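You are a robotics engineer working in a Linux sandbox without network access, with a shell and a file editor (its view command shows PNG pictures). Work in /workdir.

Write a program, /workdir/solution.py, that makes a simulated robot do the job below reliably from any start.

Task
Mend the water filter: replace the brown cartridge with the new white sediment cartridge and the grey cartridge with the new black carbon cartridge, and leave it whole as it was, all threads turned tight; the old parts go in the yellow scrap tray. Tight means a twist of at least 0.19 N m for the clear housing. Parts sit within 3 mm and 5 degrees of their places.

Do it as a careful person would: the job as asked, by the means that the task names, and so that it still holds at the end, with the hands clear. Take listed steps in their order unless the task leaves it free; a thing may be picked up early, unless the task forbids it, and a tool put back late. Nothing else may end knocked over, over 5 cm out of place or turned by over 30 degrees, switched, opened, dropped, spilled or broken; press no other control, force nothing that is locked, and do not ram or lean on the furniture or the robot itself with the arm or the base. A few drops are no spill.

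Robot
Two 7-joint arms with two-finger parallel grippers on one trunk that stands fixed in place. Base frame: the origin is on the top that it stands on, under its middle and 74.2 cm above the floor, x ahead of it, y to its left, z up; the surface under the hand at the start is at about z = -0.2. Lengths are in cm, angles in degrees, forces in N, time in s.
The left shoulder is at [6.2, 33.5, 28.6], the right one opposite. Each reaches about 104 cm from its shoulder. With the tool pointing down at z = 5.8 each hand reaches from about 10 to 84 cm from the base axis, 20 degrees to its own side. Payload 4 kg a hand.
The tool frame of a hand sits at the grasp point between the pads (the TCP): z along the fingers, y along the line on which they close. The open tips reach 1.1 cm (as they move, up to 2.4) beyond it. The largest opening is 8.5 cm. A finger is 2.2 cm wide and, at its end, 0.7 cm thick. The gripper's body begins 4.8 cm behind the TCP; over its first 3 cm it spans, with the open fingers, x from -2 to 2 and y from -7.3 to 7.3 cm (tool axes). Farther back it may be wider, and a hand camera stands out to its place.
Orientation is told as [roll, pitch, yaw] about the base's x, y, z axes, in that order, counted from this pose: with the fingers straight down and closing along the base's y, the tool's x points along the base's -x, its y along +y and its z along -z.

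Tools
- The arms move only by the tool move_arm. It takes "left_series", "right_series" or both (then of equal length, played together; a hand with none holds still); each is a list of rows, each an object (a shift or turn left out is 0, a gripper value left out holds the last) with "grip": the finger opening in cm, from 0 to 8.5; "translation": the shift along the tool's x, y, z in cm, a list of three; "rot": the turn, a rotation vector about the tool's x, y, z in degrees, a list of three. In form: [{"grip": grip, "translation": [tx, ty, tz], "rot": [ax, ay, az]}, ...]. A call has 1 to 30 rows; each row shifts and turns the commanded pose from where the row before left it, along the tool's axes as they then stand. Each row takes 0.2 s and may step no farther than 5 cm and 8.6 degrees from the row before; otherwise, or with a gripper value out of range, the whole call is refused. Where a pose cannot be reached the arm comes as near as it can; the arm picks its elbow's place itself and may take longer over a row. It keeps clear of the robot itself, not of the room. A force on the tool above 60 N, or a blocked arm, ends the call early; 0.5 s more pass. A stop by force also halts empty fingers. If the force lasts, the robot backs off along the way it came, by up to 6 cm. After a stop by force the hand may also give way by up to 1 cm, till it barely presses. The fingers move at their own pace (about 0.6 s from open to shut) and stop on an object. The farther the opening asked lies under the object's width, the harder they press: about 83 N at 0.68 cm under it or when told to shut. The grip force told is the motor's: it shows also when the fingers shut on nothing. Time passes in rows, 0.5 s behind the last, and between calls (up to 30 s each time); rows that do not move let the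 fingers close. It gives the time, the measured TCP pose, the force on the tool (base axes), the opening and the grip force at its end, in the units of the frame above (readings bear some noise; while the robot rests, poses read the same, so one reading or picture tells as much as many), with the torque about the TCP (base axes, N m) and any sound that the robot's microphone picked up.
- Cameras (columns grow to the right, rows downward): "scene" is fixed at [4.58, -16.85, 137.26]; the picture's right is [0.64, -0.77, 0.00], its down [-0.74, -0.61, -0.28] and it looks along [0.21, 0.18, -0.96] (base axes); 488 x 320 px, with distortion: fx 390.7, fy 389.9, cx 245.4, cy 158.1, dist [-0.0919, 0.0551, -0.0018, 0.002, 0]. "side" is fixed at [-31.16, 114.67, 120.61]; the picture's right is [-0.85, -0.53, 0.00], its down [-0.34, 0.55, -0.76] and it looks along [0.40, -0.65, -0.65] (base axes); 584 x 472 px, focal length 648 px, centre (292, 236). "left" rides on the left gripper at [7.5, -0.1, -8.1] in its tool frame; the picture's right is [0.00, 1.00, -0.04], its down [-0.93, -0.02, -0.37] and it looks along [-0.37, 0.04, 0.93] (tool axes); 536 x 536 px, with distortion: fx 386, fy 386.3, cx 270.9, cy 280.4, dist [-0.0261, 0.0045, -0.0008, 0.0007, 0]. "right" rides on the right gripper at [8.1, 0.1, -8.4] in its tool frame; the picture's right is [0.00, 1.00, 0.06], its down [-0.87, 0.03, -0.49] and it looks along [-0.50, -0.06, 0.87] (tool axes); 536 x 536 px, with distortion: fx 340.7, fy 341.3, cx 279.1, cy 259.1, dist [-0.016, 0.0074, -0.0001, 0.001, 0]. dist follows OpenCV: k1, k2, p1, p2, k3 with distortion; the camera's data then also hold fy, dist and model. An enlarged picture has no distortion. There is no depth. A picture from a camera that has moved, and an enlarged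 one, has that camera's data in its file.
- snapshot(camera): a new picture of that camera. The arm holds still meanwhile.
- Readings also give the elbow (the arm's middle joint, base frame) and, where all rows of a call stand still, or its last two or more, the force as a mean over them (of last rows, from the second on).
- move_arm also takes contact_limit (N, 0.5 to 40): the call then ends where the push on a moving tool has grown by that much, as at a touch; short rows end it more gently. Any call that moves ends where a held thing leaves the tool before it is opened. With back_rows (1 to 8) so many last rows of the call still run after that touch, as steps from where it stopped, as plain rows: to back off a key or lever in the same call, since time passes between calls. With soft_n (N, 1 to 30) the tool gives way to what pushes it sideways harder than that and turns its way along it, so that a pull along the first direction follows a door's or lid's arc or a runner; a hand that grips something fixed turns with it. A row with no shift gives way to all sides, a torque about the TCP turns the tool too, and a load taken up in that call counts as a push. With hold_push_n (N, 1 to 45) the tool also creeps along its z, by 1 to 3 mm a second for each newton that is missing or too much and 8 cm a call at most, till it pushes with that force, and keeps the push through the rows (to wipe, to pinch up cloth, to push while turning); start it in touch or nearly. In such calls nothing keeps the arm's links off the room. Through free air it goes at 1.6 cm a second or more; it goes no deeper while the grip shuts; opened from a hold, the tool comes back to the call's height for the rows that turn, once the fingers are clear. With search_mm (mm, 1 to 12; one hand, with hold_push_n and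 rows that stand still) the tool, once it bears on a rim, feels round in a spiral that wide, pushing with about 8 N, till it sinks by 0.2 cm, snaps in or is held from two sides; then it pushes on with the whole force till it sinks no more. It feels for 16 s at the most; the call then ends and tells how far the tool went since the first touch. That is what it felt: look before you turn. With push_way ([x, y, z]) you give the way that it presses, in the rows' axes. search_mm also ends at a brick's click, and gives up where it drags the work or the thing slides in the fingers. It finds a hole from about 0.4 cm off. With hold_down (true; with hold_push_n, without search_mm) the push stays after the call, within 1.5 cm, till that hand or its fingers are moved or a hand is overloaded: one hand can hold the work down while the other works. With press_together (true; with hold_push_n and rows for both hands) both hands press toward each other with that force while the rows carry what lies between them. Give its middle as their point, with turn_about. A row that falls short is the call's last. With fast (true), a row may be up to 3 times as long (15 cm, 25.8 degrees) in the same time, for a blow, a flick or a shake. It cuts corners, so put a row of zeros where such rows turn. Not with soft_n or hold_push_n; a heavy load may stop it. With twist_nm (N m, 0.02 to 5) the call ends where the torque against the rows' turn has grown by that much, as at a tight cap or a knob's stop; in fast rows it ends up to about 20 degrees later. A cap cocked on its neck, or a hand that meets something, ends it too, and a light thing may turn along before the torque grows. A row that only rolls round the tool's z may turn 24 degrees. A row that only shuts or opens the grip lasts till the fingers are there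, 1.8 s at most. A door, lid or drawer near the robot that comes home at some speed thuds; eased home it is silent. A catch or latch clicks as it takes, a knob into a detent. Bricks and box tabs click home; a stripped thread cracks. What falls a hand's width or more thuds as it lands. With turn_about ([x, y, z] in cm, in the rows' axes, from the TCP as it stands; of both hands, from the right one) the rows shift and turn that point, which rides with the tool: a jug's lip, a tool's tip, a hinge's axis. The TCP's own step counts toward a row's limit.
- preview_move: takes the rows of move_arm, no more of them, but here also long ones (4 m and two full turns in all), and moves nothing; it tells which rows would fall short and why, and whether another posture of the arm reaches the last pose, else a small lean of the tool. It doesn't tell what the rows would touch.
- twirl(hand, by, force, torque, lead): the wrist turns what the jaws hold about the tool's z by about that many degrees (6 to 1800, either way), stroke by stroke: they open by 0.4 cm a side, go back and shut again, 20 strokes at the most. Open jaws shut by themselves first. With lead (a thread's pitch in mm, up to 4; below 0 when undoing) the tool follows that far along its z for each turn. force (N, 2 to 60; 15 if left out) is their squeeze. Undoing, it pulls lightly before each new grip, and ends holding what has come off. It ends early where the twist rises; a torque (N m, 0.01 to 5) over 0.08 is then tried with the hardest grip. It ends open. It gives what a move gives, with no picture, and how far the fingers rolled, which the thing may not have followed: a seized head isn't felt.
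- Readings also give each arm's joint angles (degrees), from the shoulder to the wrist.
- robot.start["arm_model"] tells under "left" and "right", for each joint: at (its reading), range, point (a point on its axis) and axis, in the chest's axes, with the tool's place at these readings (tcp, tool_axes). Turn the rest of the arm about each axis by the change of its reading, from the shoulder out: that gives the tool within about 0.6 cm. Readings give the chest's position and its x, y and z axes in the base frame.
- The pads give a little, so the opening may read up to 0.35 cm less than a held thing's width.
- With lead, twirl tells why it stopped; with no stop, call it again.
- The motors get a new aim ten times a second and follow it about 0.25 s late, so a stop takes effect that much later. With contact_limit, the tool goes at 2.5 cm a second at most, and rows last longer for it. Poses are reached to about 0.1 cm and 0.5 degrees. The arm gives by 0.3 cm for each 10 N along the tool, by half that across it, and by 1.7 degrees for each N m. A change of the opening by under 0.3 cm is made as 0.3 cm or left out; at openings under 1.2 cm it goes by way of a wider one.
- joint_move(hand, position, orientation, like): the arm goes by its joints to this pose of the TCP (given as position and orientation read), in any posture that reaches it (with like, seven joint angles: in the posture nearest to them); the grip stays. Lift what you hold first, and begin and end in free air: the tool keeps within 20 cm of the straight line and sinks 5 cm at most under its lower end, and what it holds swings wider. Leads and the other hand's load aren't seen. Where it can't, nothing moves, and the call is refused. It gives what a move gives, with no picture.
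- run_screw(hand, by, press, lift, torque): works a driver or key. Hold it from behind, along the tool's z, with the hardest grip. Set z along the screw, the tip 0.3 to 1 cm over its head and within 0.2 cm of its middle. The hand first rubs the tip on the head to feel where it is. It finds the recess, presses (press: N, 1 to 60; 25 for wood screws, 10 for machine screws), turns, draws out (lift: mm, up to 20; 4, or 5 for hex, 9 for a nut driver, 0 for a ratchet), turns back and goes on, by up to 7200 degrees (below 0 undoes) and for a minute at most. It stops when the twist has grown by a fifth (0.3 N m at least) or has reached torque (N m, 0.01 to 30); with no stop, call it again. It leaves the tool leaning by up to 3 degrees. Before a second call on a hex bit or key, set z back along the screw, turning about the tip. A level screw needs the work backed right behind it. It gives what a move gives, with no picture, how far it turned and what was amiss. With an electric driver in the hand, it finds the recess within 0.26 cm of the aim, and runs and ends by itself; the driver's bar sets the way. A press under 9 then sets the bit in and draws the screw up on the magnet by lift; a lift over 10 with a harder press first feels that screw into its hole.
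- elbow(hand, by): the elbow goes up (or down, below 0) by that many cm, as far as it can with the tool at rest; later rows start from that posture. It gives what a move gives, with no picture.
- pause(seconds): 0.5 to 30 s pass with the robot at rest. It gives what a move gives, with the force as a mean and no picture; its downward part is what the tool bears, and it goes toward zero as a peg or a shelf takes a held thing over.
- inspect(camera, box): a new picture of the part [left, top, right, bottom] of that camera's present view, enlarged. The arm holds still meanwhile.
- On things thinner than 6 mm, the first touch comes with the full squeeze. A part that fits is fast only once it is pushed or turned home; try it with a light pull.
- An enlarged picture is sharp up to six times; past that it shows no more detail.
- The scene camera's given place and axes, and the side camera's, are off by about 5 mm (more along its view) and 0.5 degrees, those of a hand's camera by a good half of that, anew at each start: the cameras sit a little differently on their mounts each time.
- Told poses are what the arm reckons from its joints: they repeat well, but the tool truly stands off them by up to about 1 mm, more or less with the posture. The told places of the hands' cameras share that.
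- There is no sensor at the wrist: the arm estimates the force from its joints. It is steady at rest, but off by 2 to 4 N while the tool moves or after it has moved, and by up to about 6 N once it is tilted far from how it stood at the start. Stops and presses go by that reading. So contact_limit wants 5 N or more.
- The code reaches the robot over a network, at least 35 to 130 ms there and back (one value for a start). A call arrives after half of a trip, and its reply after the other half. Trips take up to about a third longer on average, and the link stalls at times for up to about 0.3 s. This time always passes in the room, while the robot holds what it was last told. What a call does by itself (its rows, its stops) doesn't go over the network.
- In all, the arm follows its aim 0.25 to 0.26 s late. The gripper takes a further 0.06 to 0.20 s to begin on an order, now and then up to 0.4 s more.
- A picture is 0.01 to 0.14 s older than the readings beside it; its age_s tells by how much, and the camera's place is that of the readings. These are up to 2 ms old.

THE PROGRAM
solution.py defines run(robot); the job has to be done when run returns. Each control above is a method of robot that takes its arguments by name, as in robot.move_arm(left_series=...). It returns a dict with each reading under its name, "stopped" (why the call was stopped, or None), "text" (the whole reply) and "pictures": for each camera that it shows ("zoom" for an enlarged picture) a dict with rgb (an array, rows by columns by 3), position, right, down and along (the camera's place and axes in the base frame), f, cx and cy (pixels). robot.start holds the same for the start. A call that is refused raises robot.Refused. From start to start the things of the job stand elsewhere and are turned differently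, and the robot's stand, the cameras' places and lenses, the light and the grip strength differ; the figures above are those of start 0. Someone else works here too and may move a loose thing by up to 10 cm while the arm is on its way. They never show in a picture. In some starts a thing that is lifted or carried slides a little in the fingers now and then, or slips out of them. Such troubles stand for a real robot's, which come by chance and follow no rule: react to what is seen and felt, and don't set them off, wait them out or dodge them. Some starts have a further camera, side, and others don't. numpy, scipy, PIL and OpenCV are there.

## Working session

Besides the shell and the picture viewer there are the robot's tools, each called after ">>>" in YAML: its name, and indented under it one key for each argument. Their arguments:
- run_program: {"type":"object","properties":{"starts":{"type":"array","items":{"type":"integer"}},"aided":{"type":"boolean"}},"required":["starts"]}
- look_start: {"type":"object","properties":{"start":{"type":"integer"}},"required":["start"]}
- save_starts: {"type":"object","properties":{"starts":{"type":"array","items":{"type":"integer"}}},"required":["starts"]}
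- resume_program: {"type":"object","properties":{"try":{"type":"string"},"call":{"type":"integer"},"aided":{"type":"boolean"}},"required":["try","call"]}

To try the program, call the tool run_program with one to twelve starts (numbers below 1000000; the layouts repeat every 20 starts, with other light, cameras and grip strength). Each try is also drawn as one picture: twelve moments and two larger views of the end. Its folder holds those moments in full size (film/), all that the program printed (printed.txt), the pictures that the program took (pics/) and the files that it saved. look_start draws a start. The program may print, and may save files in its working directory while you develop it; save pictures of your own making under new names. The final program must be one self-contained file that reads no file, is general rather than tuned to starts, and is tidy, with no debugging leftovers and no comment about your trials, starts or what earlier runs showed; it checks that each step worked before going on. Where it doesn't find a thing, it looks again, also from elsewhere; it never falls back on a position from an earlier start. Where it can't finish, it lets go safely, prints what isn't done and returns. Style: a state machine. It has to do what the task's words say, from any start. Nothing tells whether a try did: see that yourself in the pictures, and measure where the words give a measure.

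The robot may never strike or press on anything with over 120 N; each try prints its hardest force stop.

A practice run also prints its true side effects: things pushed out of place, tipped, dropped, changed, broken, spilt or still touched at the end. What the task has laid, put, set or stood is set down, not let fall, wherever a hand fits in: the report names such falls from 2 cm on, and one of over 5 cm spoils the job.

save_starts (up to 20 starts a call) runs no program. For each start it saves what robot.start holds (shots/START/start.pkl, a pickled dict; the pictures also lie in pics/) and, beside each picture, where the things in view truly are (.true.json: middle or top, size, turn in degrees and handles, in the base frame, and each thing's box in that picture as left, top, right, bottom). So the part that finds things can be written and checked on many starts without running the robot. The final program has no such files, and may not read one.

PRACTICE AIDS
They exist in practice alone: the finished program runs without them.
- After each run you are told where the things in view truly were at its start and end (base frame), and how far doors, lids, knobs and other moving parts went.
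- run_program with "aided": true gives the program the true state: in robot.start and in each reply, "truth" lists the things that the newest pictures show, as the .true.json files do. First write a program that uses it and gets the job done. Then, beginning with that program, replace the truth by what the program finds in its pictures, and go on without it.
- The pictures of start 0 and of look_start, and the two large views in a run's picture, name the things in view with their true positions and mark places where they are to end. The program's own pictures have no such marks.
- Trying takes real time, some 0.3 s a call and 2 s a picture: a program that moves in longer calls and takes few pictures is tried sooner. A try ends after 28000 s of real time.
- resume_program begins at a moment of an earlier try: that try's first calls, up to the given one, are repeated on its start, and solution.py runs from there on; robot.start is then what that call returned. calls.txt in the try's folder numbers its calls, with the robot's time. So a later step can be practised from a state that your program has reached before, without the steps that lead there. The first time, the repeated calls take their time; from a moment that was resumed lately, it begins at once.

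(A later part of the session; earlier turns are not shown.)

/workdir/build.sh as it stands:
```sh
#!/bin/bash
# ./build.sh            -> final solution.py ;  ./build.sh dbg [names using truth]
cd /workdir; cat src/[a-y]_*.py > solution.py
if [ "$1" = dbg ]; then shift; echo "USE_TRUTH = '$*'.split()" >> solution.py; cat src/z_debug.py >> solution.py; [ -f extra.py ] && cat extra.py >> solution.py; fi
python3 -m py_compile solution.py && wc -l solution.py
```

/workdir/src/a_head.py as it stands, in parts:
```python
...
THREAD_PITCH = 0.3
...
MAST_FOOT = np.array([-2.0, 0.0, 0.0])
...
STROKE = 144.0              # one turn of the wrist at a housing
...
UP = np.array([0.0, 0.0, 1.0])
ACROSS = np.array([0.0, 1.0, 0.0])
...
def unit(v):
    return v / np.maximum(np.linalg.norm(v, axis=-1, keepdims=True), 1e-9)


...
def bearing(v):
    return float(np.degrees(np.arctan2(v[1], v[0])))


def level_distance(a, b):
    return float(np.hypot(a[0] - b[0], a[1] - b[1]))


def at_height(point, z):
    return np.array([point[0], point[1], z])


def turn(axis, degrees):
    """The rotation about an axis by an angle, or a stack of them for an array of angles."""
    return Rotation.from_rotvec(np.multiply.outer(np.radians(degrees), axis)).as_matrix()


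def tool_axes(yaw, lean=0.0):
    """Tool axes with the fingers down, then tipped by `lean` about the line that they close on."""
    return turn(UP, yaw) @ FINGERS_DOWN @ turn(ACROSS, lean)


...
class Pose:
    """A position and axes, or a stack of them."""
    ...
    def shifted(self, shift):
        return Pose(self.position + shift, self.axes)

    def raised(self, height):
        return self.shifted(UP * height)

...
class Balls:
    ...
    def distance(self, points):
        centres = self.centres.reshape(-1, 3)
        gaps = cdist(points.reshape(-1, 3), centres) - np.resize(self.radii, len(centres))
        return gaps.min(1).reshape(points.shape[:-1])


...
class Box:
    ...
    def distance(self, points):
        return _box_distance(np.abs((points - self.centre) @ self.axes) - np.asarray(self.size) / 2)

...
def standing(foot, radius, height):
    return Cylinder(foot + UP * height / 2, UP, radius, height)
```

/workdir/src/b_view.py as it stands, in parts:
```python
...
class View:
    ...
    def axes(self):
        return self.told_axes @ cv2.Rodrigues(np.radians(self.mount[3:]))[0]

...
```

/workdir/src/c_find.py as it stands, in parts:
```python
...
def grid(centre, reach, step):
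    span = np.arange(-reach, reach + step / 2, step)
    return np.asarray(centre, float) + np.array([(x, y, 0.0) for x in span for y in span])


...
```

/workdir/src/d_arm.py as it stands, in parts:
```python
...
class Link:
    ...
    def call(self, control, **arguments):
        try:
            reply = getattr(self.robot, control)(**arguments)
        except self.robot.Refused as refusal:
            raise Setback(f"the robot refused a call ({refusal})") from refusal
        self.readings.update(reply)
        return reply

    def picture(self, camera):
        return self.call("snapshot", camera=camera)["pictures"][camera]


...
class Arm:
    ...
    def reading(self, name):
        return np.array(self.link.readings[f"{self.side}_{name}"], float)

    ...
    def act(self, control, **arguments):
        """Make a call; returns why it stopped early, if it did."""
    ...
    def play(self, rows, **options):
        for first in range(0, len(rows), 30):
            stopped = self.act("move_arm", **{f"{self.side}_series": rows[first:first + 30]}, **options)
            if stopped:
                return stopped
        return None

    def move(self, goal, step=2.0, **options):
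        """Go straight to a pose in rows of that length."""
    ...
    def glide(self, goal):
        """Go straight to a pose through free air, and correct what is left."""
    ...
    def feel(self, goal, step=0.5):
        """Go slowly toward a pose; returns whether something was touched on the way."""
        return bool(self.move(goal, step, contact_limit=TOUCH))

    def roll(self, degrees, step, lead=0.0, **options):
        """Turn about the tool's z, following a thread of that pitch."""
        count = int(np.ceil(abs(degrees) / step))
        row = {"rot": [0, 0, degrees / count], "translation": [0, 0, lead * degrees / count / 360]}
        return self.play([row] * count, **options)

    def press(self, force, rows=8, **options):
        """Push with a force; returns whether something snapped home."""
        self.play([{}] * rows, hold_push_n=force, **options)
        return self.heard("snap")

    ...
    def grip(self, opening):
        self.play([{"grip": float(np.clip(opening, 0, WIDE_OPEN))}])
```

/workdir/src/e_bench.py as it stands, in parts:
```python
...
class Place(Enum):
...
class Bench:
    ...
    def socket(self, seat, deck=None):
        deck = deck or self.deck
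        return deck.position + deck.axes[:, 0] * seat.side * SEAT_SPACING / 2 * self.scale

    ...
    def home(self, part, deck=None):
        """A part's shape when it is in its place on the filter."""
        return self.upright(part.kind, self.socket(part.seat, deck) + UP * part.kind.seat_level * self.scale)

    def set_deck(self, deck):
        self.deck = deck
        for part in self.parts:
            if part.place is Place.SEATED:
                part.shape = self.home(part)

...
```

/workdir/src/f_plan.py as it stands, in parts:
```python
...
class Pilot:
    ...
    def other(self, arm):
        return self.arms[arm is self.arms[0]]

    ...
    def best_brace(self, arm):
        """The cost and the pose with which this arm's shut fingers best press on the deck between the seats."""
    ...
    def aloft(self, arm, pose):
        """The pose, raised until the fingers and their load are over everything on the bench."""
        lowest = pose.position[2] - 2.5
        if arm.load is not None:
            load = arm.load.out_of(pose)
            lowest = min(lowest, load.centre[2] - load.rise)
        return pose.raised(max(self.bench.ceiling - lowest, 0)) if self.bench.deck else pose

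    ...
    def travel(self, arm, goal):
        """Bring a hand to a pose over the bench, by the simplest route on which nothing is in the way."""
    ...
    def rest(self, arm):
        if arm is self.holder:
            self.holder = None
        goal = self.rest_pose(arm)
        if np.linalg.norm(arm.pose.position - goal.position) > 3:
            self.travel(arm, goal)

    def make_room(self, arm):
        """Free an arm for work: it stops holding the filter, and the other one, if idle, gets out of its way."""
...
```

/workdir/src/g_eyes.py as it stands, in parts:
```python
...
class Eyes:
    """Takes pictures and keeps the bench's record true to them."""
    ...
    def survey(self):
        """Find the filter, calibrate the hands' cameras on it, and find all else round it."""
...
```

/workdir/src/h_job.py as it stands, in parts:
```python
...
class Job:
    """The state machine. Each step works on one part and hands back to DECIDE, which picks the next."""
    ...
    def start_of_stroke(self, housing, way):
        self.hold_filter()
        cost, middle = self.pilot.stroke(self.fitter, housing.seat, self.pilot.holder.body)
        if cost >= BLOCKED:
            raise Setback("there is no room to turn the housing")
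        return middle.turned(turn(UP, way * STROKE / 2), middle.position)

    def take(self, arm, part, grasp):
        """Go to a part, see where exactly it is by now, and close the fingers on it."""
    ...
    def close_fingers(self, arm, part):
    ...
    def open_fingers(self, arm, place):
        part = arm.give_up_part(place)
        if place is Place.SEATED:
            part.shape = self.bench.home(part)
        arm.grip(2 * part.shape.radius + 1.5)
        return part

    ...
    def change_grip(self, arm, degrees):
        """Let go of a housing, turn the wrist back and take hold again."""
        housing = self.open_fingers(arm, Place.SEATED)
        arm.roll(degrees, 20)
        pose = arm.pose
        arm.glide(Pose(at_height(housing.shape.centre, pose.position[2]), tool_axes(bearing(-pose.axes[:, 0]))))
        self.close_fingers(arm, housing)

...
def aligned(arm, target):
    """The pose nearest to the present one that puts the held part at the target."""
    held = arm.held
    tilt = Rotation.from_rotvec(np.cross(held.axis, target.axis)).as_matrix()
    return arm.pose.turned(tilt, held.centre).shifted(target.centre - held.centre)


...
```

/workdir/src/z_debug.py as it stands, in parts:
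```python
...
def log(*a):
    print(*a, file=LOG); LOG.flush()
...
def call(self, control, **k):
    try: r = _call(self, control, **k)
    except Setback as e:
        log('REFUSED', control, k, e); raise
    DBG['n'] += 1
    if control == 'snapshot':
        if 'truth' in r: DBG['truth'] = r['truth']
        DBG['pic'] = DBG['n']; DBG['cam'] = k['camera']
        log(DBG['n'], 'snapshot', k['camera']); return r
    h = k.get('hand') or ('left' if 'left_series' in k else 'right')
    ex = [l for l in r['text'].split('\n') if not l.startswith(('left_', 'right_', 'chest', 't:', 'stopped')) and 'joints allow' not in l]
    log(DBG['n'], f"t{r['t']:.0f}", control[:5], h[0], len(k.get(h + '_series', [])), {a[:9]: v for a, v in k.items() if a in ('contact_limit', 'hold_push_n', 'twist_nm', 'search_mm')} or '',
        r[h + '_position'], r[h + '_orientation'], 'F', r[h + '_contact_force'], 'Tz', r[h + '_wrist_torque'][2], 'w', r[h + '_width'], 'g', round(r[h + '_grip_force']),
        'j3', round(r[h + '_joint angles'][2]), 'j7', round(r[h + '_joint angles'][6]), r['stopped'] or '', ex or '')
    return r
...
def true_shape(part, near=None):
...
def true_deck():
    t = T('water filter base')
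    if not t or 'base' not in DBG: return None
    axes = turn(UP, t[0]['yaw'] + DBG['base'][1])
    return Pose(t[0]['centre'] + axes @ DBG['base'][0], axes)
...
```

```bash
cd /workdir; grep -E "^==|SEE|SETBACK" runs/014_start0/log.txt | sed 's/array//g;s/  */ /g' | cut -c1-190 | head -70; tail -n +38 runs/014_start7/log.txt | sed 's/array//g;s/  */ /g;s/, / /g' | cut -c1-250 | head -58
```

```text
== SURVEY None fitter None real 0 cpu 0
 SEE search white sediment cartridge [32.7 34.4 5.2] [0. 0. 1.] TRUE (([32.7, 34.4, 5.2]), 0)
 SEE search black carbon cartridge [51.3 29.2 4.2] [0. 0. 1.] TRUE (([51.3, 29.2, 4.2]), 0)
== UNSCREW ('clear housing', -1) fitter left real 83 cpu 8
 SEE filter moved [-0.04 -0.01 0.01] ERR [([ 0., -0., 0.]), ([ 0., -0., 0.])]
 SEE filter moved [0.05 0. 0. ] ERR [([ 0.05, -0. , 0. ]), ([ 0.05, -0. , 0. ])]
 SEE load clear housing moved [0. 0. 0.] 0.0 ERR [-0.05 -0.04 0.54] tilt 1
== UNSCREW ('clear housing', 1) fitter left real 371 cpu 9
 SEE filter moved [0.2 0. 0. ] ERR [([ 0.05, -0. , 0. ]), ([ 0.05, -0. , 0. ])]
 SEE load clear housing moved [0. 0. 0.] 0.0 ERR [ 0.07 -0.06 0.58] tilt 0
== UNCAP ('blue end cap', -1) fitter left real 639 cpu 9
 SEE filter moved [0.1 0. 0. ] ERR [([-0.05, -0. , 0. ]), ([-0.05, -0. , 0. ])]
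 SEE load blue end cap moved [0. 0. 0.] 0.0 ERR [-0.04 -0.06 -0.02] tilt 0
== UNCAP ('blue end cap', 1) fitter left real 749 cpu 10
 SEE filter moved [ 0.05 -0.01 0. ] ERR [([ 0. , -0.01, 0. ]), ([ 0. , -0.01, 0. ])]
 SEE load blue end cap moved [0. 0. 0.] 0.0 ERR [0.02 0.01 0.02] tilt 0
== SCRAP ('brown cartridge', -1) fitter left real 890 cpu 10
 SEE filter moved [0.05 0.01 0. ] ERR [([-0.05, -0. , 0. ]), ([-0.05, -0. , 0. ])]
 SEE tray moved [ 0.44 0.23 -0.05] ERR (([0., 0., 0.]), ([13.1, 14.3, 2.4]), [13.1, 14.3, 2.4])
 SEE load brown cartridge moved [0. 0. 0.] 0.0 ERR [ 0.02 -0.1 0.1 ] tilt 0
== FIT ('white sediment cartridge', -1) fitter left real 952 cpu 11
 SEE white sediment cartridge moved [0.5 0. 0. ] ERR [0. 0. 0.]
 SEE filter moved [ 0.05 -0.03 0. ] ERR [([ 0. , -0.03, 0. ]), ([ 0. , -0.03, 0. ])]
 SEE load white sediment cartridge moved [0. 0. 0.] 0.0 ERR [ 0.06 -0.02 0.04] tilt 0
== SCRAP ('grey cartridge', 1) fitter left real 1024 cpu 11
 SEE filter moved [-0. -0.02 0. ] ERR [([ 0. , -0.05, 0. ]), ([ 0. , -0.05, 0. ])]
 SEE tray moved [0. 0. 0.] ERR (([0., 0., 0.]), ([13.1, 14.3, 2.4]), [13.1, 14.3, 2.4])
 SEE load grey cartridge moved [0. 0. 0.] 0.0 ERR [-0.01 0.05 -2. ] tilt 0
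== FIT ('black carbon cartridge', 1) fitter left real 1088 cpu 12
 SEE black carbon cartridge moved [0. 0. 0.] ERR [0. 0. 0.]
 SEE filter moved [-0. -0.02 0. ] ERR [([-0. , -0.07, 0. ]), ([-0. , -0.07, 0. ])]
 SEE load black carbon cartridge moved [0. 0. 0.] 0.0 ERR [-0.09 -0.03 -0.01] tilt 0
== FIT ('blue end cap', -1) fitter left real 1164 cpu 13
 SEE blue end cap moved [0.05 0.25 0.02] ERR [0. 0. 0.]
 SEE filter moved [-0.1 0.22 0. ] ERR [([ 0. , -0.15, 0. ]), ([ 0. , -0.15, 0. ])]
 SEE load blue end cap moved [0. 0. 0.] 0.0 ERR [ 0.04 -0.1 0.01] tilt 0
== FIT ('blue end cap', 1) fitter left real 1224 cpu 13
 SEE blue end cap moved [ 0.05 0.33 -0.03] ERR [0. 0. 0.]
 SEE filter moved [-0. 0.03 0. ] ERR [([-0. , -0.12, 0. ]), ([-0. , -0.12, 0. ])]
 SEE load blue end cap moved [0. 0. 0.] 0.0 ERR [ 0.02 -0.08 0.07] tilt 0
== FIT ('clear housing', -1) fitter left real 1277 cpu 13
 SEE clear housing moved [0.15 0.23 0.03] ERR [0. 0. 0.]
 SEE filter moved [ 0. -0.03 0. ] ERR [([ 0. , -0.05, 0. ]), ([ 0. , -0.05, 0. ])]
 SEE load clear housing moved [0. 0. 0.] 0.0 ERR [-0.02 0.04 0.06] tilt 0
== FIT ('clear housing', 1) fitter left real 1329 cpu 14
== STAND ('clear housing', 1) fitter left real 1329 cpu 14
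 SEE clear housing moved [ 0.06 0.3 -0.03] ERR [0. 0. 0.]
 SEE load clear housing moved [0. 0. 0.] 0.0 ERR [0.02 0.03 0.03] tilt 0
== FIT ('clear housing', 1) fitter left real 1377 cpu 15
 SEE clear housing moved [ 0.11 -0.02 -0.07] ERR [0. 0. 0.]
 SEE filter moved [-0.02 0. 0. ] ERR [([-0.02, -0.05, 0. ]), ([-0.02, -0.05, 0. ])]
 SEE load clear housing moved [0. 0. 0.] 0.0 ERR [ 0.05 -0.05 -0.07] tilt 0
== TIGHTEN ('clear housing', -1) fitter left real 1437 cpu 15
 SEE filter moved [0.02 0. 0. ] ERR [([ 0. , -0.05, 0. ]), ([ 0. , -0.05, 0. ])]
 SEE filter moved [0.05 0. 0. ] ERR [([-0.05, -0.15, 0. ]), ([-0.05, -0.15, 0. ])]
SETBACK the housing stopped without being tight
== RECOVER ('clear housing', -1) fitter left real 1974 cpu 16
== TIGHTEN ('clear housing', -1) fitter left real 1974 cpu 16
 SEE filter moved [ 0.35 -0.1 0. ] ERR [([-0.02, -0.15, 0. ]), ([-0.02, -0.15, 0. ])]
SETBACK the housing stopped without being tight
== RECOVER ('clear housing', -1) fitter left real 2030 cpu 17
== TIGHTEN ('clear housing', -1) fitter left real 2030 cpu 17
 SEE filter moved [0.02 0. 0. ] ERR [([ 0.01, -0.15, 0. ]), ([ 0.01, -0.15, 0. ])]
SETBACK the housing stopped without being tight
== RECOVER ('clear housing', -1) fitter left real 2098 cpu 17
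== TIGHTEN ('clear housing', -1) fitter left real 2098 cpu 17
 SEE filter moved [0.03 0. 0. ] ERR [([ 0.03, -0.15, 0. ]), ([ 0.03, -0.15, 0. ])]
SETBACK the housing stopped without being tight
== RECOVER ('clear housing', -1) fitter left real 2161 cpu 17
== TIGHTEN ('clear housing', -1) fitter left real 2161 cpu 17
37 snapshot right
38 t100 joint r 0 [38.09 -5.98 22.84] [0.2 0.0 20.1] F [1.3 -0.5 2.6] Tz -0.02 w 8.53 g 0 j3 -2 j7 160 
39 snapshot right
40 t106 joint r 0 [31.09 -6.01 22.9] [0.0 -39.9 0.1] F [1.7 -0.3 1.2] Tz -0.03 w 8.53 g 0 j3 -2 j7 60 
41 snapshot right
42 t109 joint r 0 [34.6 0.07 22.81] [0.0 -40.1 -59.8] F [-0.5 1.8 -0.8] Tz 0.01 w 8.53 g 0 j3 -1 j7 42 
43 snapshot right
44 snapshot scene
 SEE search white sediment cartridge [36.8 25.1 4.8] [0. 0. 1.] TRUE (([36.8 25.1 4.8]) 0)
 SEE search black carbon cartridge [60.4 20. 1.1] [-0.99 0.1 0. ] TRUE (([60.4 20.  1.1]) 90)
== STAND ('black carbon cartridge' 1) fitter right real 83 cpu 8
45 t115 move_ r 1 [34.6 0.05 22.9] [-0.2 -39.8 -59.8] F [0.2 1.5 -0.4] Tz 0.03 w 5.9 g 0 j3 -1 j7 42 
46 t122 joint r 0 [56.58 20.68 21.02] [0.4 45.1 -159.8] F [1.6 -1.0 0.4] Tz 0.0 w 5.9 g 0 j3 1 j7 -78 
47 snapshot right
48 t125 joint r 0 [56.61 20.71 21.01] [-0.4 45.1 159.7] F [1.0 1.0 0.5] Tz -0.05 w 5.9 g 0 j3 2 j7 -92 
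49 t131 move_ r 28 {'contact_l': 6.0} [56.32 20.72 7.37] [0.4 45.1 160.2] F [1.3 0.4 1.8] Tz 0.08 w 5.9 g 0 j3 5 j7 -103 
50 snapshot right
 TRUE black carbon cartridge (([60.4 20.  1.1]) 90 'off' ([0. 0. 0.]))
 SEE black carbon cartridge moved [0. 0. 0.] ERR [0. 0. 0.]
51 t132 move_ r 1 [56.63 20.69 6.68] [0.3 45.1 160.2] F [1.4 0.0 1.3] Tz -0.02 w 5.9 g 0 j3 5 j7 -103 
52 t134 move_ r 9 {'contact_l': 6.0} [56.6 20.7 2.26] [0.0 44.8 160.0] F [1.5 -0.7 1.3] Tz 0.17 w 5.9 g 0 j3 4 j7 -106 
53 t136 move_ r 1 [56.61 20.74 2.34] [-0.2 44.8 159.9] F [1.5 -0.6 3.0] Tz 0.1 w 3.6 g 48 j3 4 j7 -106 
54 t139 move_ r 10 [56.55 20.65 21.38] [0.0 44.7 160.0] F [1.5 -0.9 -0.4] Tz 0.03 w 3.6 g 48 j3 3 j7 -92 
55 t149 joint r 0 [36.15 12.98 26.84] [0.2 -41.7 -8.0] F [2.9 -0.6 0.7] Tz -0.12 w 2.48 g 0 j3 -1 j7 73 stopped (right hand): the held thing left the tool; the commanded pose is now the measured one ['heard: thud']
56 t150 pause r 0 [36.18 12.98 26.85] [0.2 -41.8 -8.0] F [2.9 -0.7 0.9] Tz -0.1 w 2.81 g 0 j3 -1 j7 73 
SETBACK the black carbon cartridge slipped out of the fingers
== RECOVER ('black carbon cartridge' 1) fitter right real 114 cpu 8
== FIND ('black carbon cartridge' 1) fitter right real 114 cpu 8
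57 t152 move_ r 1 [36.17 12.98 26.84] [0.2 -41.8 -8.0] F [2.8 -0.6 0.8] Tz -0.1 w 8.53 g 0 j3 -1 j7 73 
58 t155 joint r 0 [37.2 12.86 22.54] [-0.1 -0.2 -80.0] F [1.8 -0.8 0.2] Tz 0.06 w 8.53 g 0 j3 -2 j7 44 
59 snapshot right
60 t157 joint r 0 [30.98 18.1 22.48] [-0.1 -19.8 -40.2] F [1.2 -1.2 0.8] Tz 0.22 w 8.53 g 0 j3 0 j7 64 
61 snapshot right
62 t163 joint r 0 [37.19 12.89 22.55] [-0.1 0.2 40.0] F [0.2 -0.9 1.3] Tz 0.03 w 8.53 g 0 j3 -3 j7 163 
63 snapshot right
 SEE search black carbon cartridge [38.9 10.7 3.8] [ 0.26 -0.97 0. ] TRUE (([38.9 10.7 3.8]) 116)
== STAND ('black carbon cartridge' 1) fitter right real 123 cpu 8
64 t164 move_ r 1 [37.18 12.89 22.53] [-0.1 0.2 40.0] F [0.0 -0.8 1.5] Tz 0.04 w 5.9 g 0 j3 -3 j7 163 
65 t175 joint r 0 [37.95 14.17 20.98] [0.3 29.9 -134.8] F [0.4 -1.6 0.5] Tz 0.16 w 5.9 g 0 j3 0 j7 -29 
66 snapshot right
67 t181 joint r 0 [38.0 14.22 21.04] [-0.4 30.0 104.8] F [0.5 0.1 1.0] Tz -0.06 w 5.9 g 0 j3 4 j7 -137 
68 t186 move_ r 22 {'contact_l': 6.0} [37.95 14.18 10.09] [0.2 30.1 105.1] F [0.4 -0.5 0.2] Tz 0.1 w 5.9 g 0 j3 1 j7 -142 
69 snapshot right
 TRUE black carbon cartridge (([38.9 10.7 3.8]) 116 'off' ([0. 0. 0.]))
 SEE black carbon cartridge moved [0. 0. 0.] ERR [0. 0. 0.]
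70 t187 move_ r 1 [37.96 14.16 9.34] [0.2 30.1 105.1] F [-0.1 0.1 1.0] Tz 0.06 w 5.9 g 0 j3 1 j7 -142 
71 t189 move_ r 9 {'contact_l': 6.0} [37.91 14.18 5.25] [-0.1 29.8 105.0] F [1.5 -0.5 1.1] Tz 0.2 w 5.9 g 0 j3 1 j7 -144 
72 t190 move_ r 1 [37.91 14.2 5.28] [-0.1 29.7 105.0] F [1.4 -0.4 0.9] Tz 0.19 w 3.13 g 23 j3 1 j7 -144 
73 t193 move_ r 9 [37.92 14.29 21.73] [-0.1 29.7 105.0] F [0.5 -0.6 -1.2] Tz -0.02 w 3.13 g 23 j3 3 j7 -136 
SETBACK the robot refused a call (it found no way there; nothing moved)
REFUSED joint_move {'hand': 'right' 'position': [40.8358312252181 12.00332572149682 26.642697844484776] 'orientation': [-3.085537381721403e-14 -60.300037556960476 2.3598707674672217e-14] 'like': [79.95512112070284 33.2226859368402 0.0 100.69514670667
== RECOVER ('black carbon cartridge' 1) fitter right real 144 cpu 9
SETBACK the robot refused a call (it found no way there; nothing moved)
REFUSED joint_move {'hand': 'right' 'position': [40.8358312252181 12.00332572149682 26.642697844484776] 'orientation': [-3.085537381721403e-14 -60.300037556960476 2.3598707674672217e-14] 'like': [79.95512112070284 33.2226859368402 0.0 100.69514670667
== RECOVER ('black carbon cartridge' 1) fitter right real 144 cpu 9
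SETBACK the robot refused a call (it found no way there; nothing moved)
REFUSED joint_move {'hand': 'right' 'position': [40.8358312252181 12.00332572149682 26.642697844484776] 'orientation': [-3.085537381721403e-14 -60.300037556960476 2.3598707674672217e-14] 'like': [79.95512112070284 33.2226859368402 0.0 100.69514670667
== RECOVER ('black carbon cartridge' 1) fitter right real 144 cpu 9
```

```bash
cd /workdir && cat > lg.sh <<'E'
#!/bin/bash
# lg.sh RUN from to  (call numbers)
awk -v a=$2 -v b=$3 '{ if ($1+0>0) n=$1+0; if (n>=a && n<=b && $2!="snapshot") print }' /workdir/runs/$1/log.txt | sed "s/array//g;s/  */ /g;s/, / /g;s/move_ //;s/'//g;s/{contact_l: 6.0}/CL/;s/; the commanded pose is now the measured one//;s/stopped ([a-z]* hand)/STOP/" | cut -c1-${4:-210}
E
chmod +x lg.sh; grep -A1 -E "^== (TIGHTEN|SCRAP)" runs/014_start0/log.txt | cut -c1-30 | head -12 | tr '\n' ' '; ./lg.sh 014_start0 52 76 170
```

```text
== SCRAP ('brown cartridge', - 186 t419 move_ r 1  [33.96, 2. -- == SCRAP ('grey cartridge', 1) 234 t534 joint l 0  [38.7, 37. -- == TIGHTEN ('clear housing', - 400 t901 joint l 0  [42.59, 35 -- == TIGHTEN ('clear housing', - 459 t1074 move_ l 1  [37.67, 7 -- 52 t132 r 27 CL [32.88 3.23 7.82] [-48.3 -15.1 49.6] F [-2.8 0.1 -0.1] Tz 0.14 w 0.0 g 59 j3 -1 j7 100 
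53 t136 r 16 {hold_push: 30.0} [33.28 3.06 6.57] [-48.8 -15.2 49.7] F [-11.1 0.3 29.4] Tz -0.05 w 0.0 g 59 j3 -1 j7 98 
54 t137 l 1 [19.76 52.64 37.01] [0.0 -0.1 -125.1] F [1.1 0.2 -0.9] Tz 0.13 w 7.72 g 0 j3 2 j7 0 
55 t141 joint l 0 [38.58 37.46 30.05] [0.0 -0.1 139.4] F [0.4 0.0 -0.2] Tz 0.04 w 7.72 g 0 j3 -2 j7 48 
56 t144 joint l 0 [36.75 7.65 21.1] [0.2 0.1 43.9] F [-0.6 0.0 -0.5] Tz 0.27 w 7.72 g 0 j3 1 j7 97 
58 t150 joint l 0 [36.75 7.65 21.14] [0.0 0.0 143.8] F [0.5 -0.5 -0.5] Tz 0.17 w 7.72 g 0 j3 1 j7 -3 
59 t151 l 1 CL [36.88 7.7 20.63] [0.0 0.0 144.3] F [0.8 0.0 0.0] Tz 0.27 w 7.72 g 0 j3 1 j7 -3 
 SEE filter moved [0.05 0. 0. ] ERR [([ 0.05 -0.  0. ]) ([ 0.05 -0.  0. ])]
61 t152 l 1 [36.82 7.67 19.96] [0.0 0.0 143.8] F [0.9 0.7 0.4] Tz 0.27 w 7.72 g 0 j3 1 j7 -3 
62 t154 l 10 CL [36.8 7.64 15.2] [0.0 -0.1 143.8] F [1.2 0.3 0.6] Tz 0.23 w 7.72 g 0 j3 1 j7 -3 
63 t156 l 1 [36.84 7.74 15.28] [-0.2 0.0 144.0] F [1.9 2.6 2.1] Tz 0.21 w 5.32 g 82 j3 1 j7 -3 
64 t159 l 12 {twist_nm: 1.6} [36.92 7.69 15.41] [-0.1 0.2 -71.6] F [2.5 3.7 2.1] Tz 0.08 w 5.32 g 82 j3 36 j7 -128 
65 t161 l 1 [36.91 7.69 15.41] [-0.1 0.2 -71.4] F [0.1 1.4 -0.4] Tz 0.09 w 6.76 g 0 j3 36 j7 -128 
66 t163 l 8 [36.99 7.75 15.29] [0.1 0.1 144.2] F [0.3 1.3 -0.2] Tz 0.0 w 6.76 g 0 j3 -75 j7 -52 
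67 t164 l 1 [36.68 7.58 15.31] [0.0 -0.2 144.0] F [0.3 1.1 -0.4] Tz 0.06 w 6.76 g 0 j3 -75 j7 -52 
68 t165 l 1 [36.87 7.69 15.28] [0.1 0.2 144.5] F [0.2 0.6 -0.5] Tz -0.02 w 6.76 g 0 j3 -75 j7 -52 
69 t166 l 1 [36.88 7.71 15.32] [0.0 0.2 144.5] F [0.4 1.3 0.6] Tz 0.0 w 5.36 g 69 j3 -75 j7 -52 
70 t169 l 12 {twist_nm: 1.6} [36.89 7.72 15.44] [-0.1 0.3 -71.5] F [3.5 2.0 0.1] Tz 0.04 w 5.36 g 69 j3 -33 j7 -166 
71 t170 l 1 [36.85 7.68 15.45] [0.1 -0.1 -71.4] F [0.8 1.3 0.2] Tz 0.05 w 6.8 g 0 j3 -33 j7 -166 
72 t172 l 8 [36.86 7.65 15.48] [-0.1 0.3 144.0] F [-0.6 -0.2 0.0] Tz -0.01 w 6.8 g 0 j3 -90 j7 -62 
73 t173 l 1 [36.83 7.67 15.46] [0.1 -0.4 144.2] F [0.9 0.0 0.2] Tz 0.0 w 6.8 g 0 j3 -90 j7 -62 
74 t175 l 1 [36.87 7.73 15.4] [0.0 -0.4 144.2] F [0.9 0.1 0.1] Tz 0.02 w 5.24 g 81 j3 -90 j7 -62 
75 t178 l 12 {twist_nm: 1.6} [36.91 7.71 15.51] [-0.2 -0.2 -71.2] F [2.5 -0.9 -0.6] Tz -0.04 w 5.24 g 82 j3 -44 j7 -173 
76 t179 l 1 [36.85 7.71 15.55] [-0.3 0.3 -71.7] F [0.5 1.0 0.0] Tz -0.06 w 6.8 g 0 j3 -44 j7 -172 
```

View /workdir/runs/014_start0/film.png

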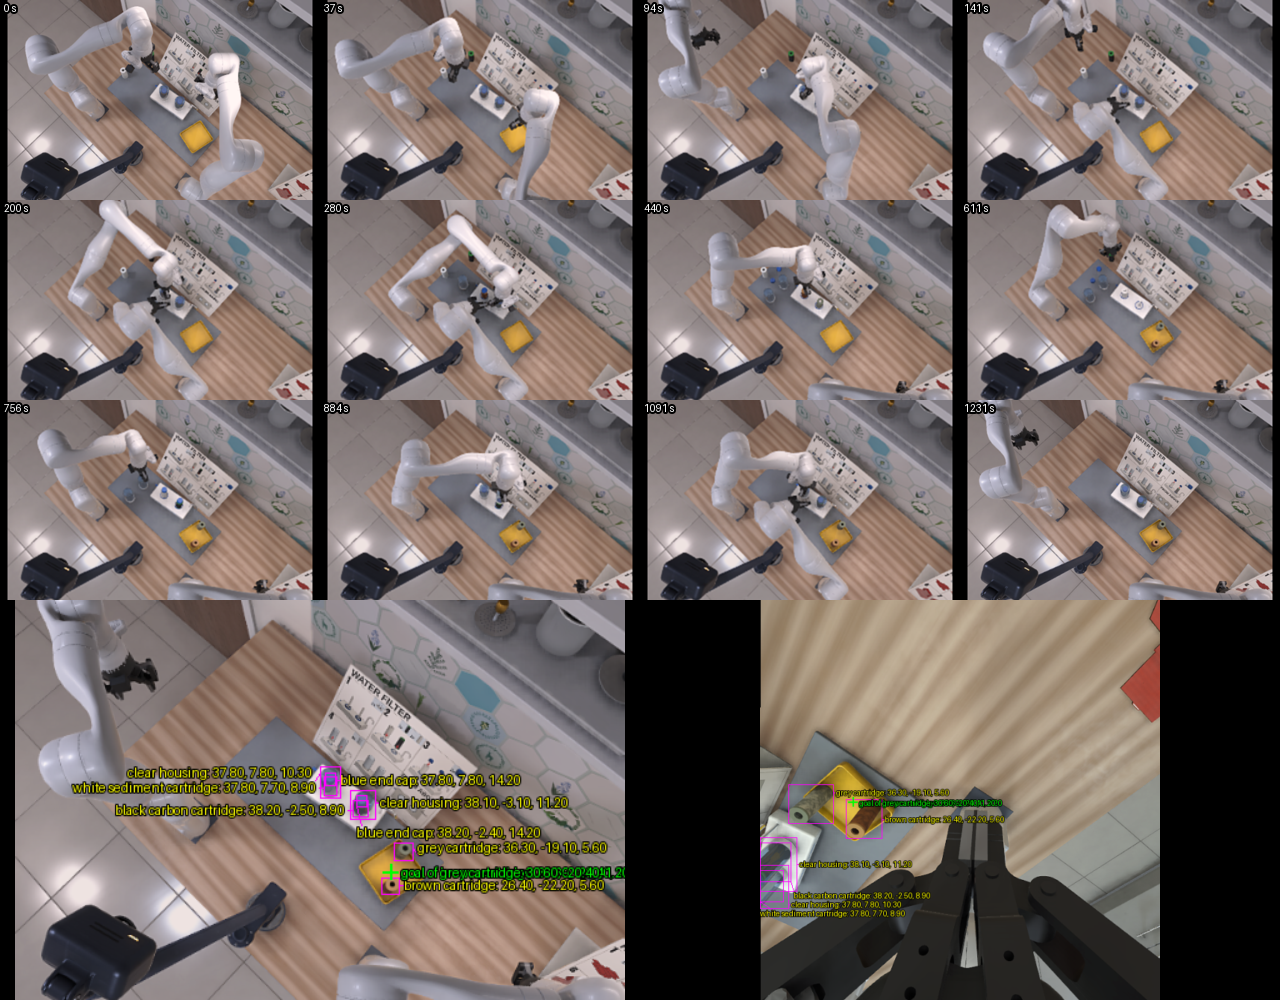

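```bash
cd /workdir && ./lg.sh 014_start0 392 399 190;  ./lg.sh 014_start0 415 492 200 | grep -A1 twist | grep -v "^--"; ./lg.sh 014_start0 292 300 190
```

```text
 SEE filter moved [-0.02 0. 0. ] ERR [([-0.02 -0.05 0. ]) ([-0.02 -0.05 0. ])]
 SEE load clear housing moved [0. 0. 0.] 0.0 ERR [ 0.05 -0.05 -0.07] tilt 0
394 t886 l 1 [37.75 -2.28 27.21] [0.0 -0.4 135.0] F [0.3 0.2 -0.8] Tz 0.22 w 5.24 g 81 j3 0 j7 -3 
395 t889 l 14 CL [37.62 -2.38 25.15] [0.0 -0.4 135.0] F [-0.1 -0.1 -0.7] Tz 0.28 w 5.24 g 81 j3 0 j7 -3 
396 t893 l 17 CL [37.59 -2.37 17.0] [0.1 0.1 135.0] F [0.5 1.0 0.0] Tz 0.38 w 5.24 g 82 j3 0 j7 -3 
397 t896 l 20 CL [37.58 -2.38 16.16] [-0.1 -0.2 135.1] F [0.4 0.6 0.8] Tz 0.2 w 5.24 g 81 j3 0 j7 -4 stopped in row 10 (left hand): the force on the tool changed by as much as was asked; the
398 t897 l 1 [37.58 -2.38 16.15] [-0.1 -0.2 135.1] F [0.7 0.4 0.3] Tz 0.2 w 6.8 g 0 j3 0 j7 -4 
399 t898 l 3 [37.56 -2.38 21.2] [-0.1 -0.1 135.1] F [0.4 0.5 -0.4] Tz 0.23 w 6.8 g 0 j3 -1 j7 -4 
== TIGHTEN (clear housing -1) fitter left real 1437 cpu 15
425 t968 l 29 {twist_nm: 0.3} [37.39 7.91 15.16] [0.1 0.0 143.7] F [5.1 9.2 -0.6] Tz 0.25 w 5.24 g 82 j3 -37 j7 -24 
426 t970 l 1 [37.41 7.91 15.17] [0.2 0.1 143.6] F [0.1 1.3 0.0] Tz 0.29 w 6.8 g 0 j3 -37 j7 -23 
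430 t983 l 29 {twist_nm: 0.3} [37.58 7.82 15.27] [0.0 0.0 143.8] F [5.7 -0.1 0.5] Tz 0.39 w 5.36 g 82 j3 13 j7 5 
431 t984 l 1 [37.61 7.81 15.28] [0.0 -0.1 143.8] F [0.4 0.9 0.5] Tz 0.36 w 6.8 g 0 j3 13 j7 5 
435 t997 l 29 {twist_nm: 0.3} [37.59 7.85 15.25] [0.3 0.1 144.1] F [5.1 -0.8 0.4] Tz 0.17 w 5.32 g 66 j3 13 j7 5 
436 t998 l 1 [37.61 7.84 15.25] [0.3 0.0 144.0] F [-0.5 -0.5 0.0] Tz 0.23 w 6.8 g 0 j3 13 j7 5 
440 t1009 l 29 {twist_nm: 0.3} [37.63 7.89 15.32] [0.0 0.0 -128.3] F [1.2 1.7 0.1] Tz 0.32 w 5.28 g 82 j3 38 j7 -69 stopped in row 13 (left hand): the torque grew by the amount asked 
441 t1015 l 30 {twist_nm: 0.6} [37.66 7.85 15.27] [0.0 -0.1 -172.8] F [0.0 0.2 -0.5] Tz 0.27 w 5.28 g 81 j3 25 j7 -32 
442 t1022 l 29 {twist_nm: 0.6} [37.65 7.83 15.23] [0.1 -0.2 144.1] F [1.9 -2.0 -3.5] Tz 0.21 w 5.28 g 82 j3 14 j7 5 
443 t1023 l 1 [37.65 7.82 15.25] [0.0 -0.2 144.2] F [0.0 0.4 0.0] Tz 0.2 w 6.84 g 0 j3 14 j7 5 
447 t1035 l 30 {twist_nm: 0.6} [37.64 7.86 15.42] [0.1 0.0 -117.3] F [3.5 0.8 0.1] Tz 0.3 w 5.36 g 81 j3 41 j7 -79 
448 t1042 l 30 {twist_nm: 0.6} [37.64 7.84 15.39] [0.1 0.0 -162.3] F [5.8 1.8 0.3] Tz 0.43 w 5.36 g 82 j3 28 j7 -41 
449 t1048 l 30 {twist_nm: 0.6} [37.61 7.82 15.36] [0.0 0.1 152.8] F [6.0 2.3 0.8] Tz 0.46 w 5.36 g 81 j3 17 j7 -2 
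450 t1050 l 6 {twist_nm: 0.6} [37.61 7.82 15.36] [0.0 0.1 143.8] F [7.0 1.5 -0.3] Tz 0.3 w 5.36 g 82 j3 15 j7 6 
451 t1052 l 1 [37.64 7.82 15.36] [0.1 0.0 143.6] F [1.2 0.2 -0.1] Tz 0.34 w 6.8 g 0 j3 15 j7 6 
455 t1064 l 30 {twist_nm: 0.6} [37.66 7.96 15.45] [0.2 0.3 -117.2] F [5.9 1.8 0.3] Tz 0.1 w 5.28 g 82 j3 41 j7 -79 
456 t1071 l 30 {twist_nm: 0.6} [37.7 7.93 15.41] [0.1 0.2 -148.0] F [0.8 0.3 0.5] Tz 0.34 w 5.28 g 81 j3 32 j7 -53 stopped in row 23 (left hand): the torque grew by the amount asked 
457 t1072 l 1 [37.69 7.93 15.43] [0.1 0.3 -148.0] F [0.5 0.5 0.4] Tz 0.26 w 6.84 g 0 j3 32 j7 -53 
468 t1090 l 29 {twist_nm: 0.3} [37.7 7.75 15.27] [0.2 0.0 -72.3] F [0.9 -0.5 -0.1] Tz 0.37 w 5.24 g 82 j3 0 j7 -146 stopped in row 2 (left hand): the torque grew by the amount asked 
469 t1091 l 30 {twist_nm: 0.6} [37.7 7.75 15.27] [0.2 0.0 -72.3] F [0.7 -0.7 -0.1] Tz 0.36 w 5.24 g 81 j3 0 j7 -146 stopped in row 3 (left hand): the torque grew by the amount asked 
470 t1092 l 1 [37.69 7.75 15.28] [0.2 -0.1 -72.3] F [0.4 -0.6 -0.2] Tz 0.26 w 6.8 g 0 j3 0 j7 -146 
481 t1113 l 29 {twist_nm: 0.3} [37.71 7.75 15.26] [0.3 -0.1 -71.7] F [0.4 0.4 -0.8] Tz 0.44 w 5.24 g 81 j3 1 j7 -146 stopped in row 2 (left hand): the torque grew by the amount asked 
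482 t1114 l 30 {twist_nm: 0.6} [37.71 7.76 15.26] [0.3 -0.1 -72.1] F [0.4 0.5 -1.0] Tz 0.4 w 5.24 g 81 j3 1 j7 -146 stopped in row 3 (left hand): the torque grew by the amount asked 
483 t1115 l 1 [37.71 7.78 15.27] [0.3 -0.1 -72.1] F [0.3 0.6 -1.0] Tz 0.32 w 6.8 g 0 j3 1 j7 -146 
292 t670 l 1 [41.2 30.89 3.63] [0.0 0.0 -168.1] F [-0.8 1.8 -0.3] Tz 0.2 w 2.92 g 80 j3 1 j7 -13 
293 t673 l 9 [41.2 30.93 21.56] [0.0 -0.1 -168.1] F [-0.5 -0.5 -1.0] Tz 0.22 w 2.92 g 80 j3 0 j7 -15 
294 t678 joint l 0 [37.36 7.56 21.51] [0.1 0.1 -125.1] F [0.9 0.9 0.3] Tz 0.27 w 2.92 g 80 j3 -1 j7 -94 
296 t684 joint l 0 [37.35 7.58 21.46] [-0.1 0.0 135.0] F [1.1 0.6 -0.2] Tz 0.13 w 2.92 g 80 j3 -2 j7 6 
297 t685 l 3 CL [37.29 7.64 20.52] [-0.1 0.0 135.0] F [0.5 -0.2 1.7] Tz 0.13 w 2.92 g 80 j3 -2 j7 5 
 SEE filter moved [-0.1 0.22 0. ] ERR [([ 0.  -0.15 0. ]) ([ 0.  -0.15 0. ])]
 SEE load blue end cap moved [0. 0. 0.] 0.0 ERR [ 0.04 -0.1 0.01] tilt 0
300 t686 l 1 [37.2 7.76 18.59] [-0.1 0.0 135.0] F [0.2 0.5 1.3] Tz 0.3 w 2.92 g 79 j3 -2 j7 5 
```

```bash
cd /workdir && cat > hist.py <<'E'
import pickle,sys,numpy as np
D=pickle.load(open(f'runs/{sys.argv[1]}/rec.pkl','rb')); last=None
for v in D['views']:
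    if not int(sys.argv[3])<=v['n']<=int(sys.argv[4]): continue
    T=v['truth']; T=T['things'] if isinstance(T,dict) else T
    s=[(t['centre'],t['yaw'],t['tilt']) for t in T if sys.argv[2] in t['name']]
    if s!=last: print(v['n'],s)
    last=s
E
python3 hist.py 014_start0 housing 335 490;  ./lg.sh 014_start0 301 306 200;./lg.sh 014_start0 345 353 170 | grep stopped; grep -c . runs/014_start0/calls.txt; grep -E "^(40|41|42|43|44) " runs/014_start0/calls.txt
```

```text
335 [([35.2, 21.9, 6.6], -173.0, 0), ([24.1, 22.9, 6.6], 120.0, 0)]
344 [([37.2, 7.7, 24.5], -95.0, 0), ([24.1, 22.9, 6.6], 120.0, 0)]
347 [([37.1, 7.7, 24.0], 166.0, 0), ([24.1, 22.9, 6.6], 120.0, 0)]
348 [([37.2, 7.8, 24.0], 166.0, 0), ([24.1, 22.9, 6.6], 120.0, 0)]
360 [([37.2, 7.9, 10.9], -176.0, 0), ([24.1, 22.9, 6.6], 120.0, 0)]
370 [([37.2, 7.9, 10.9], -176.0, 0), ([21.1, -6.4, 11.7], 108.0, 0)]
380 [([37.2, 7.9, 10.9], -176.0, 0), ([21.2, -6.4, 6.6], 108.0, 0)]
389 [([37.2, 7.9, 10.9], -176.0, 0), ([37.6, -2.3, 24.5], 36.0, 0)]
392 [([37.2, 7.9, 10.9], -176.0, 0), ([37.6, -2.4, 24.0], 136.0, 0)]
405 [([37.2, 7.9, 10.9], -176.0, 0), ([37.6, -3.1, 11.2], 154.0, 0)]
418 [([37.2, 7.9, 10.9], -176.0, 0), ([37.7, -3.1, 11.2], 154.0, 1)]
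461 [([37.6, 7.8, 10.3], 107.0, 0), ([37.9, -3.1, 11.2], 153.0, 1)]
464 [([37.6, 7.8, 10.3], 107.0, 0), ([38.0, -3.1, 11.2], 152.0, 1)]
474 [([37.6, 7.8, 10.3], 107.0, 0), ([38.0, -3.1, 11.2], 152.0, 2)]
477 [([37.7, 7.8, 10.3], 107.0, 0), ([38.0, -3.1, 11.2], 152.0, 2)]
301 t689 l 14 CL [37.22 7.88 16.59] [0.2 -0.2 135.0] F [1.5 2.9 1.9] Tz 0.42 w 2.92 g 80 j3 -2 j7 6 
302 t690 l 1 CL [37.22 7.88 16.53] [0.1 0.2 135.1] F [1.4 3.4 1.2] Tz 0.42 w 2.92 g 80 j3 -2 j7 6 
303 t692 l 11 CL [37.24 7.87 16.26] [0.0 -0.1 135.2] F [1.3 3.8 1.6] Tz 0.37 w 2.92 g 80 j3 -2 j7 5 stopped in row 5 (left hand): the force on the tool changed by as much as was asked; the commanded p
304 t694 l 8 {hold_push: 22} [37.25 7.91 16.16] [0.2 -0.1 135.3] F [-2.4 9.7 21.3] Tz 0.4 w 2.92 g 80 j3 -2 j7 6 [heard: snap]
305 t696 l 1 [37.24 7.93 16.15] [0.2 0.0 135.4] F [0.3 0.5 0.2] Tz 0.36 w 4.4 g 0 j3 -2 j7 6 
306 t697 l 3 [37.14 7.64 20.23] [0.2 0.1 134.8] F [0.4 -0.5 -0.4] Tz 0.4 w 4.4 g 0 j3 -2 j7 6 
== FIT (blue end cap 1) fitter left real 1224 cpu 13
352 t789 l 19 CL [37.33 7.67 16.16] [0.0 0.4 135.0] F [0.1 0.0 0.7] Tz 0.24 w 5.32 g 68 j3 -1 j7 6 stopped in row 8 (left hand): the force on the tool changed by as much 
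542
40 106.2 s joint_move
41 106.4 s snapshot
42 110.1 s joint_move
43 110.2 s snapshot
44 113.6 s snapshot
```

```bash
cd /workdir && cat > quick.py <<'E'
def quick_survey(self):
    """truth instead of the survey"""
    b, pilot = self.bench, self.pilot
    p, q = (np.array(T(n)[0]['centre']) for n in ('brown cartridge', 'grey cartridge'))
    b.scale = level_distance(p, q) / 10.2; b.set_deck(true_deck())
    t = T('yellow scrap tray')[0]; b.tray = Box(np.array(t['centre']), turn(UP, t['yaw']), np.array(t['size']))
    for s in b.seats: s.new.shape = true_shape(s.new); s.new.place = Place.LOOSE
    t = T('water filter leaflet')[0]; A = turn(UP, t['yaw'] + 90); foot = at_height(t['centre'], b.table) - A[:, 0] * 9.65; sh = A @ turn(ACROSS, 27)
    b.fixtures = [standing(MAST_FOOT, 5.5, 40), Box(foot + A @ [6.75, 0, 13.25] + sh[:, 0], sh, (3, 43, 31)), Box(foot + A[:, 0] * 41, A, (40, 300, 300))]
    t = T('grey board')[0]; g = grid(at_height(b.deck.position, b.board), 30, 1.5)
    b.spots = g[Box(at_height(t['centre'], b.board), turn(UP, t['yaw']), (t['size'][0], t['size'][1], 99)).distance(g) < -4.5]
    for a in pilot.arms: pilot.rest(a)
Eyes.survey = quick_survey
E
cp quick.py extra.py; cat >> extra.py <<'E'
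def jrun(self):
    b, P = self.bench, self.pilot
    self.survey(); arm = self.fitter; H = P.other(arm); mode = round(b.deck.position[1])
    def tru(tag):
        self.eyes.link.picture('scene'); self.eyes.link.picture(arm.side); s = true_shape(h, b.home(h).centre); d = true_deck()
        t = min(T('clear housing'), key=lambda t: np.linalg.norm(t['centre'] - s.centre))
        log('   TRU', tag, s.centre - b.home(h, d).centre, t['yaw'], s.tilt, 'deck', d.position); return d
    h = b.seats[0].housing
    if mode > 0:
        for a in (arm,):
            az = bearing(b.socket(b.seats[0]) - a.shoulder)
            for j7, step in ((0, 20), (0, 8), (-75, 12), (75, 12)):
                log('ROLL', j7, step)
                P.travel(a, Pose(b.socket(b.seats[0]) + UP * 20, tool_axes(az + 180 - a.sign * j7 - 72)))
                for i in range(2): a.roll(-144, step); log(a.reading('elbow')); a.roll(144, step); log(a.reading('elbow'))
                a.act('elbow', hand=a.side, by=30); log(a.reading('elbow'))
            P.rest(a)
        _, pose = P.best_brace(H); H.grip(0); P.travel(H, P.aloft(H, pose))
        for k, opt in ((1, {}), (0.6, {}), (0.3, {}), (1, {'soft_n': 2})):
            log('HOLD', k, opt); H.glide(pose.raised(1.0))
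            H.press(30, 12, push_way=unit(-pose.axes[2] * [1, 1, k]).tolist(), hold_down=True, **opt); H.play([{}]) if 0 else None
            r = self.eyes.link.call('pause', seconds=3); log(H.reading('contact_force'), H.pose.position)
        return
    self.take(arm, h, self.start_of_stroke(h, -1))
    for i in range(6):
        arm.roll(-STROKE, 24, THREAD_PITCH)
        if i < 5: self.change_grip(arm, STROKE)
    tru('off'); arm.move(arm.pose.raised(3)); P.make_room(H) if 0 else None
    self.eyes.track_load(arm)
    for off, how in ((0.0, 'press'), (0.2, 'press'), (0.35, 'press'), (0.2, 'turn'), (0.35, 'search')):
        b.set_deck(tru('up')); self.eyes.track_load(arm); log('TRY', off, how)
        pose = aligned(arm, b.home(h)).shifted([off, 0, 0]); arm.glide(pose.raised(1.8)); arm.feel(pose.raised(-1), 0.15); tru('touch')
        if how == 'press': arm.press(10, 4)
        if how == 'search': arm.press(8, 4, search_mm=4)
        if how == 'turn': arm.roll(40, 8, hold_push_n=8); tru('fwd'); arm.roll(-50, 8, hold_push_n=8)
        tru(how); self.open_fingers(arm, Place.SEATED); tru('open'); self.close_fingers(arm, h)
        if arm.feel(arm.pose.raised(2), 0.2): arm.roll(-40, 8); arm.feel(arm.pose.raised(2), 0.2); arm.roll(40, 8)
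Job.run = jrun
E
./build.sh dbg
```

```text
1756 solution.py
```

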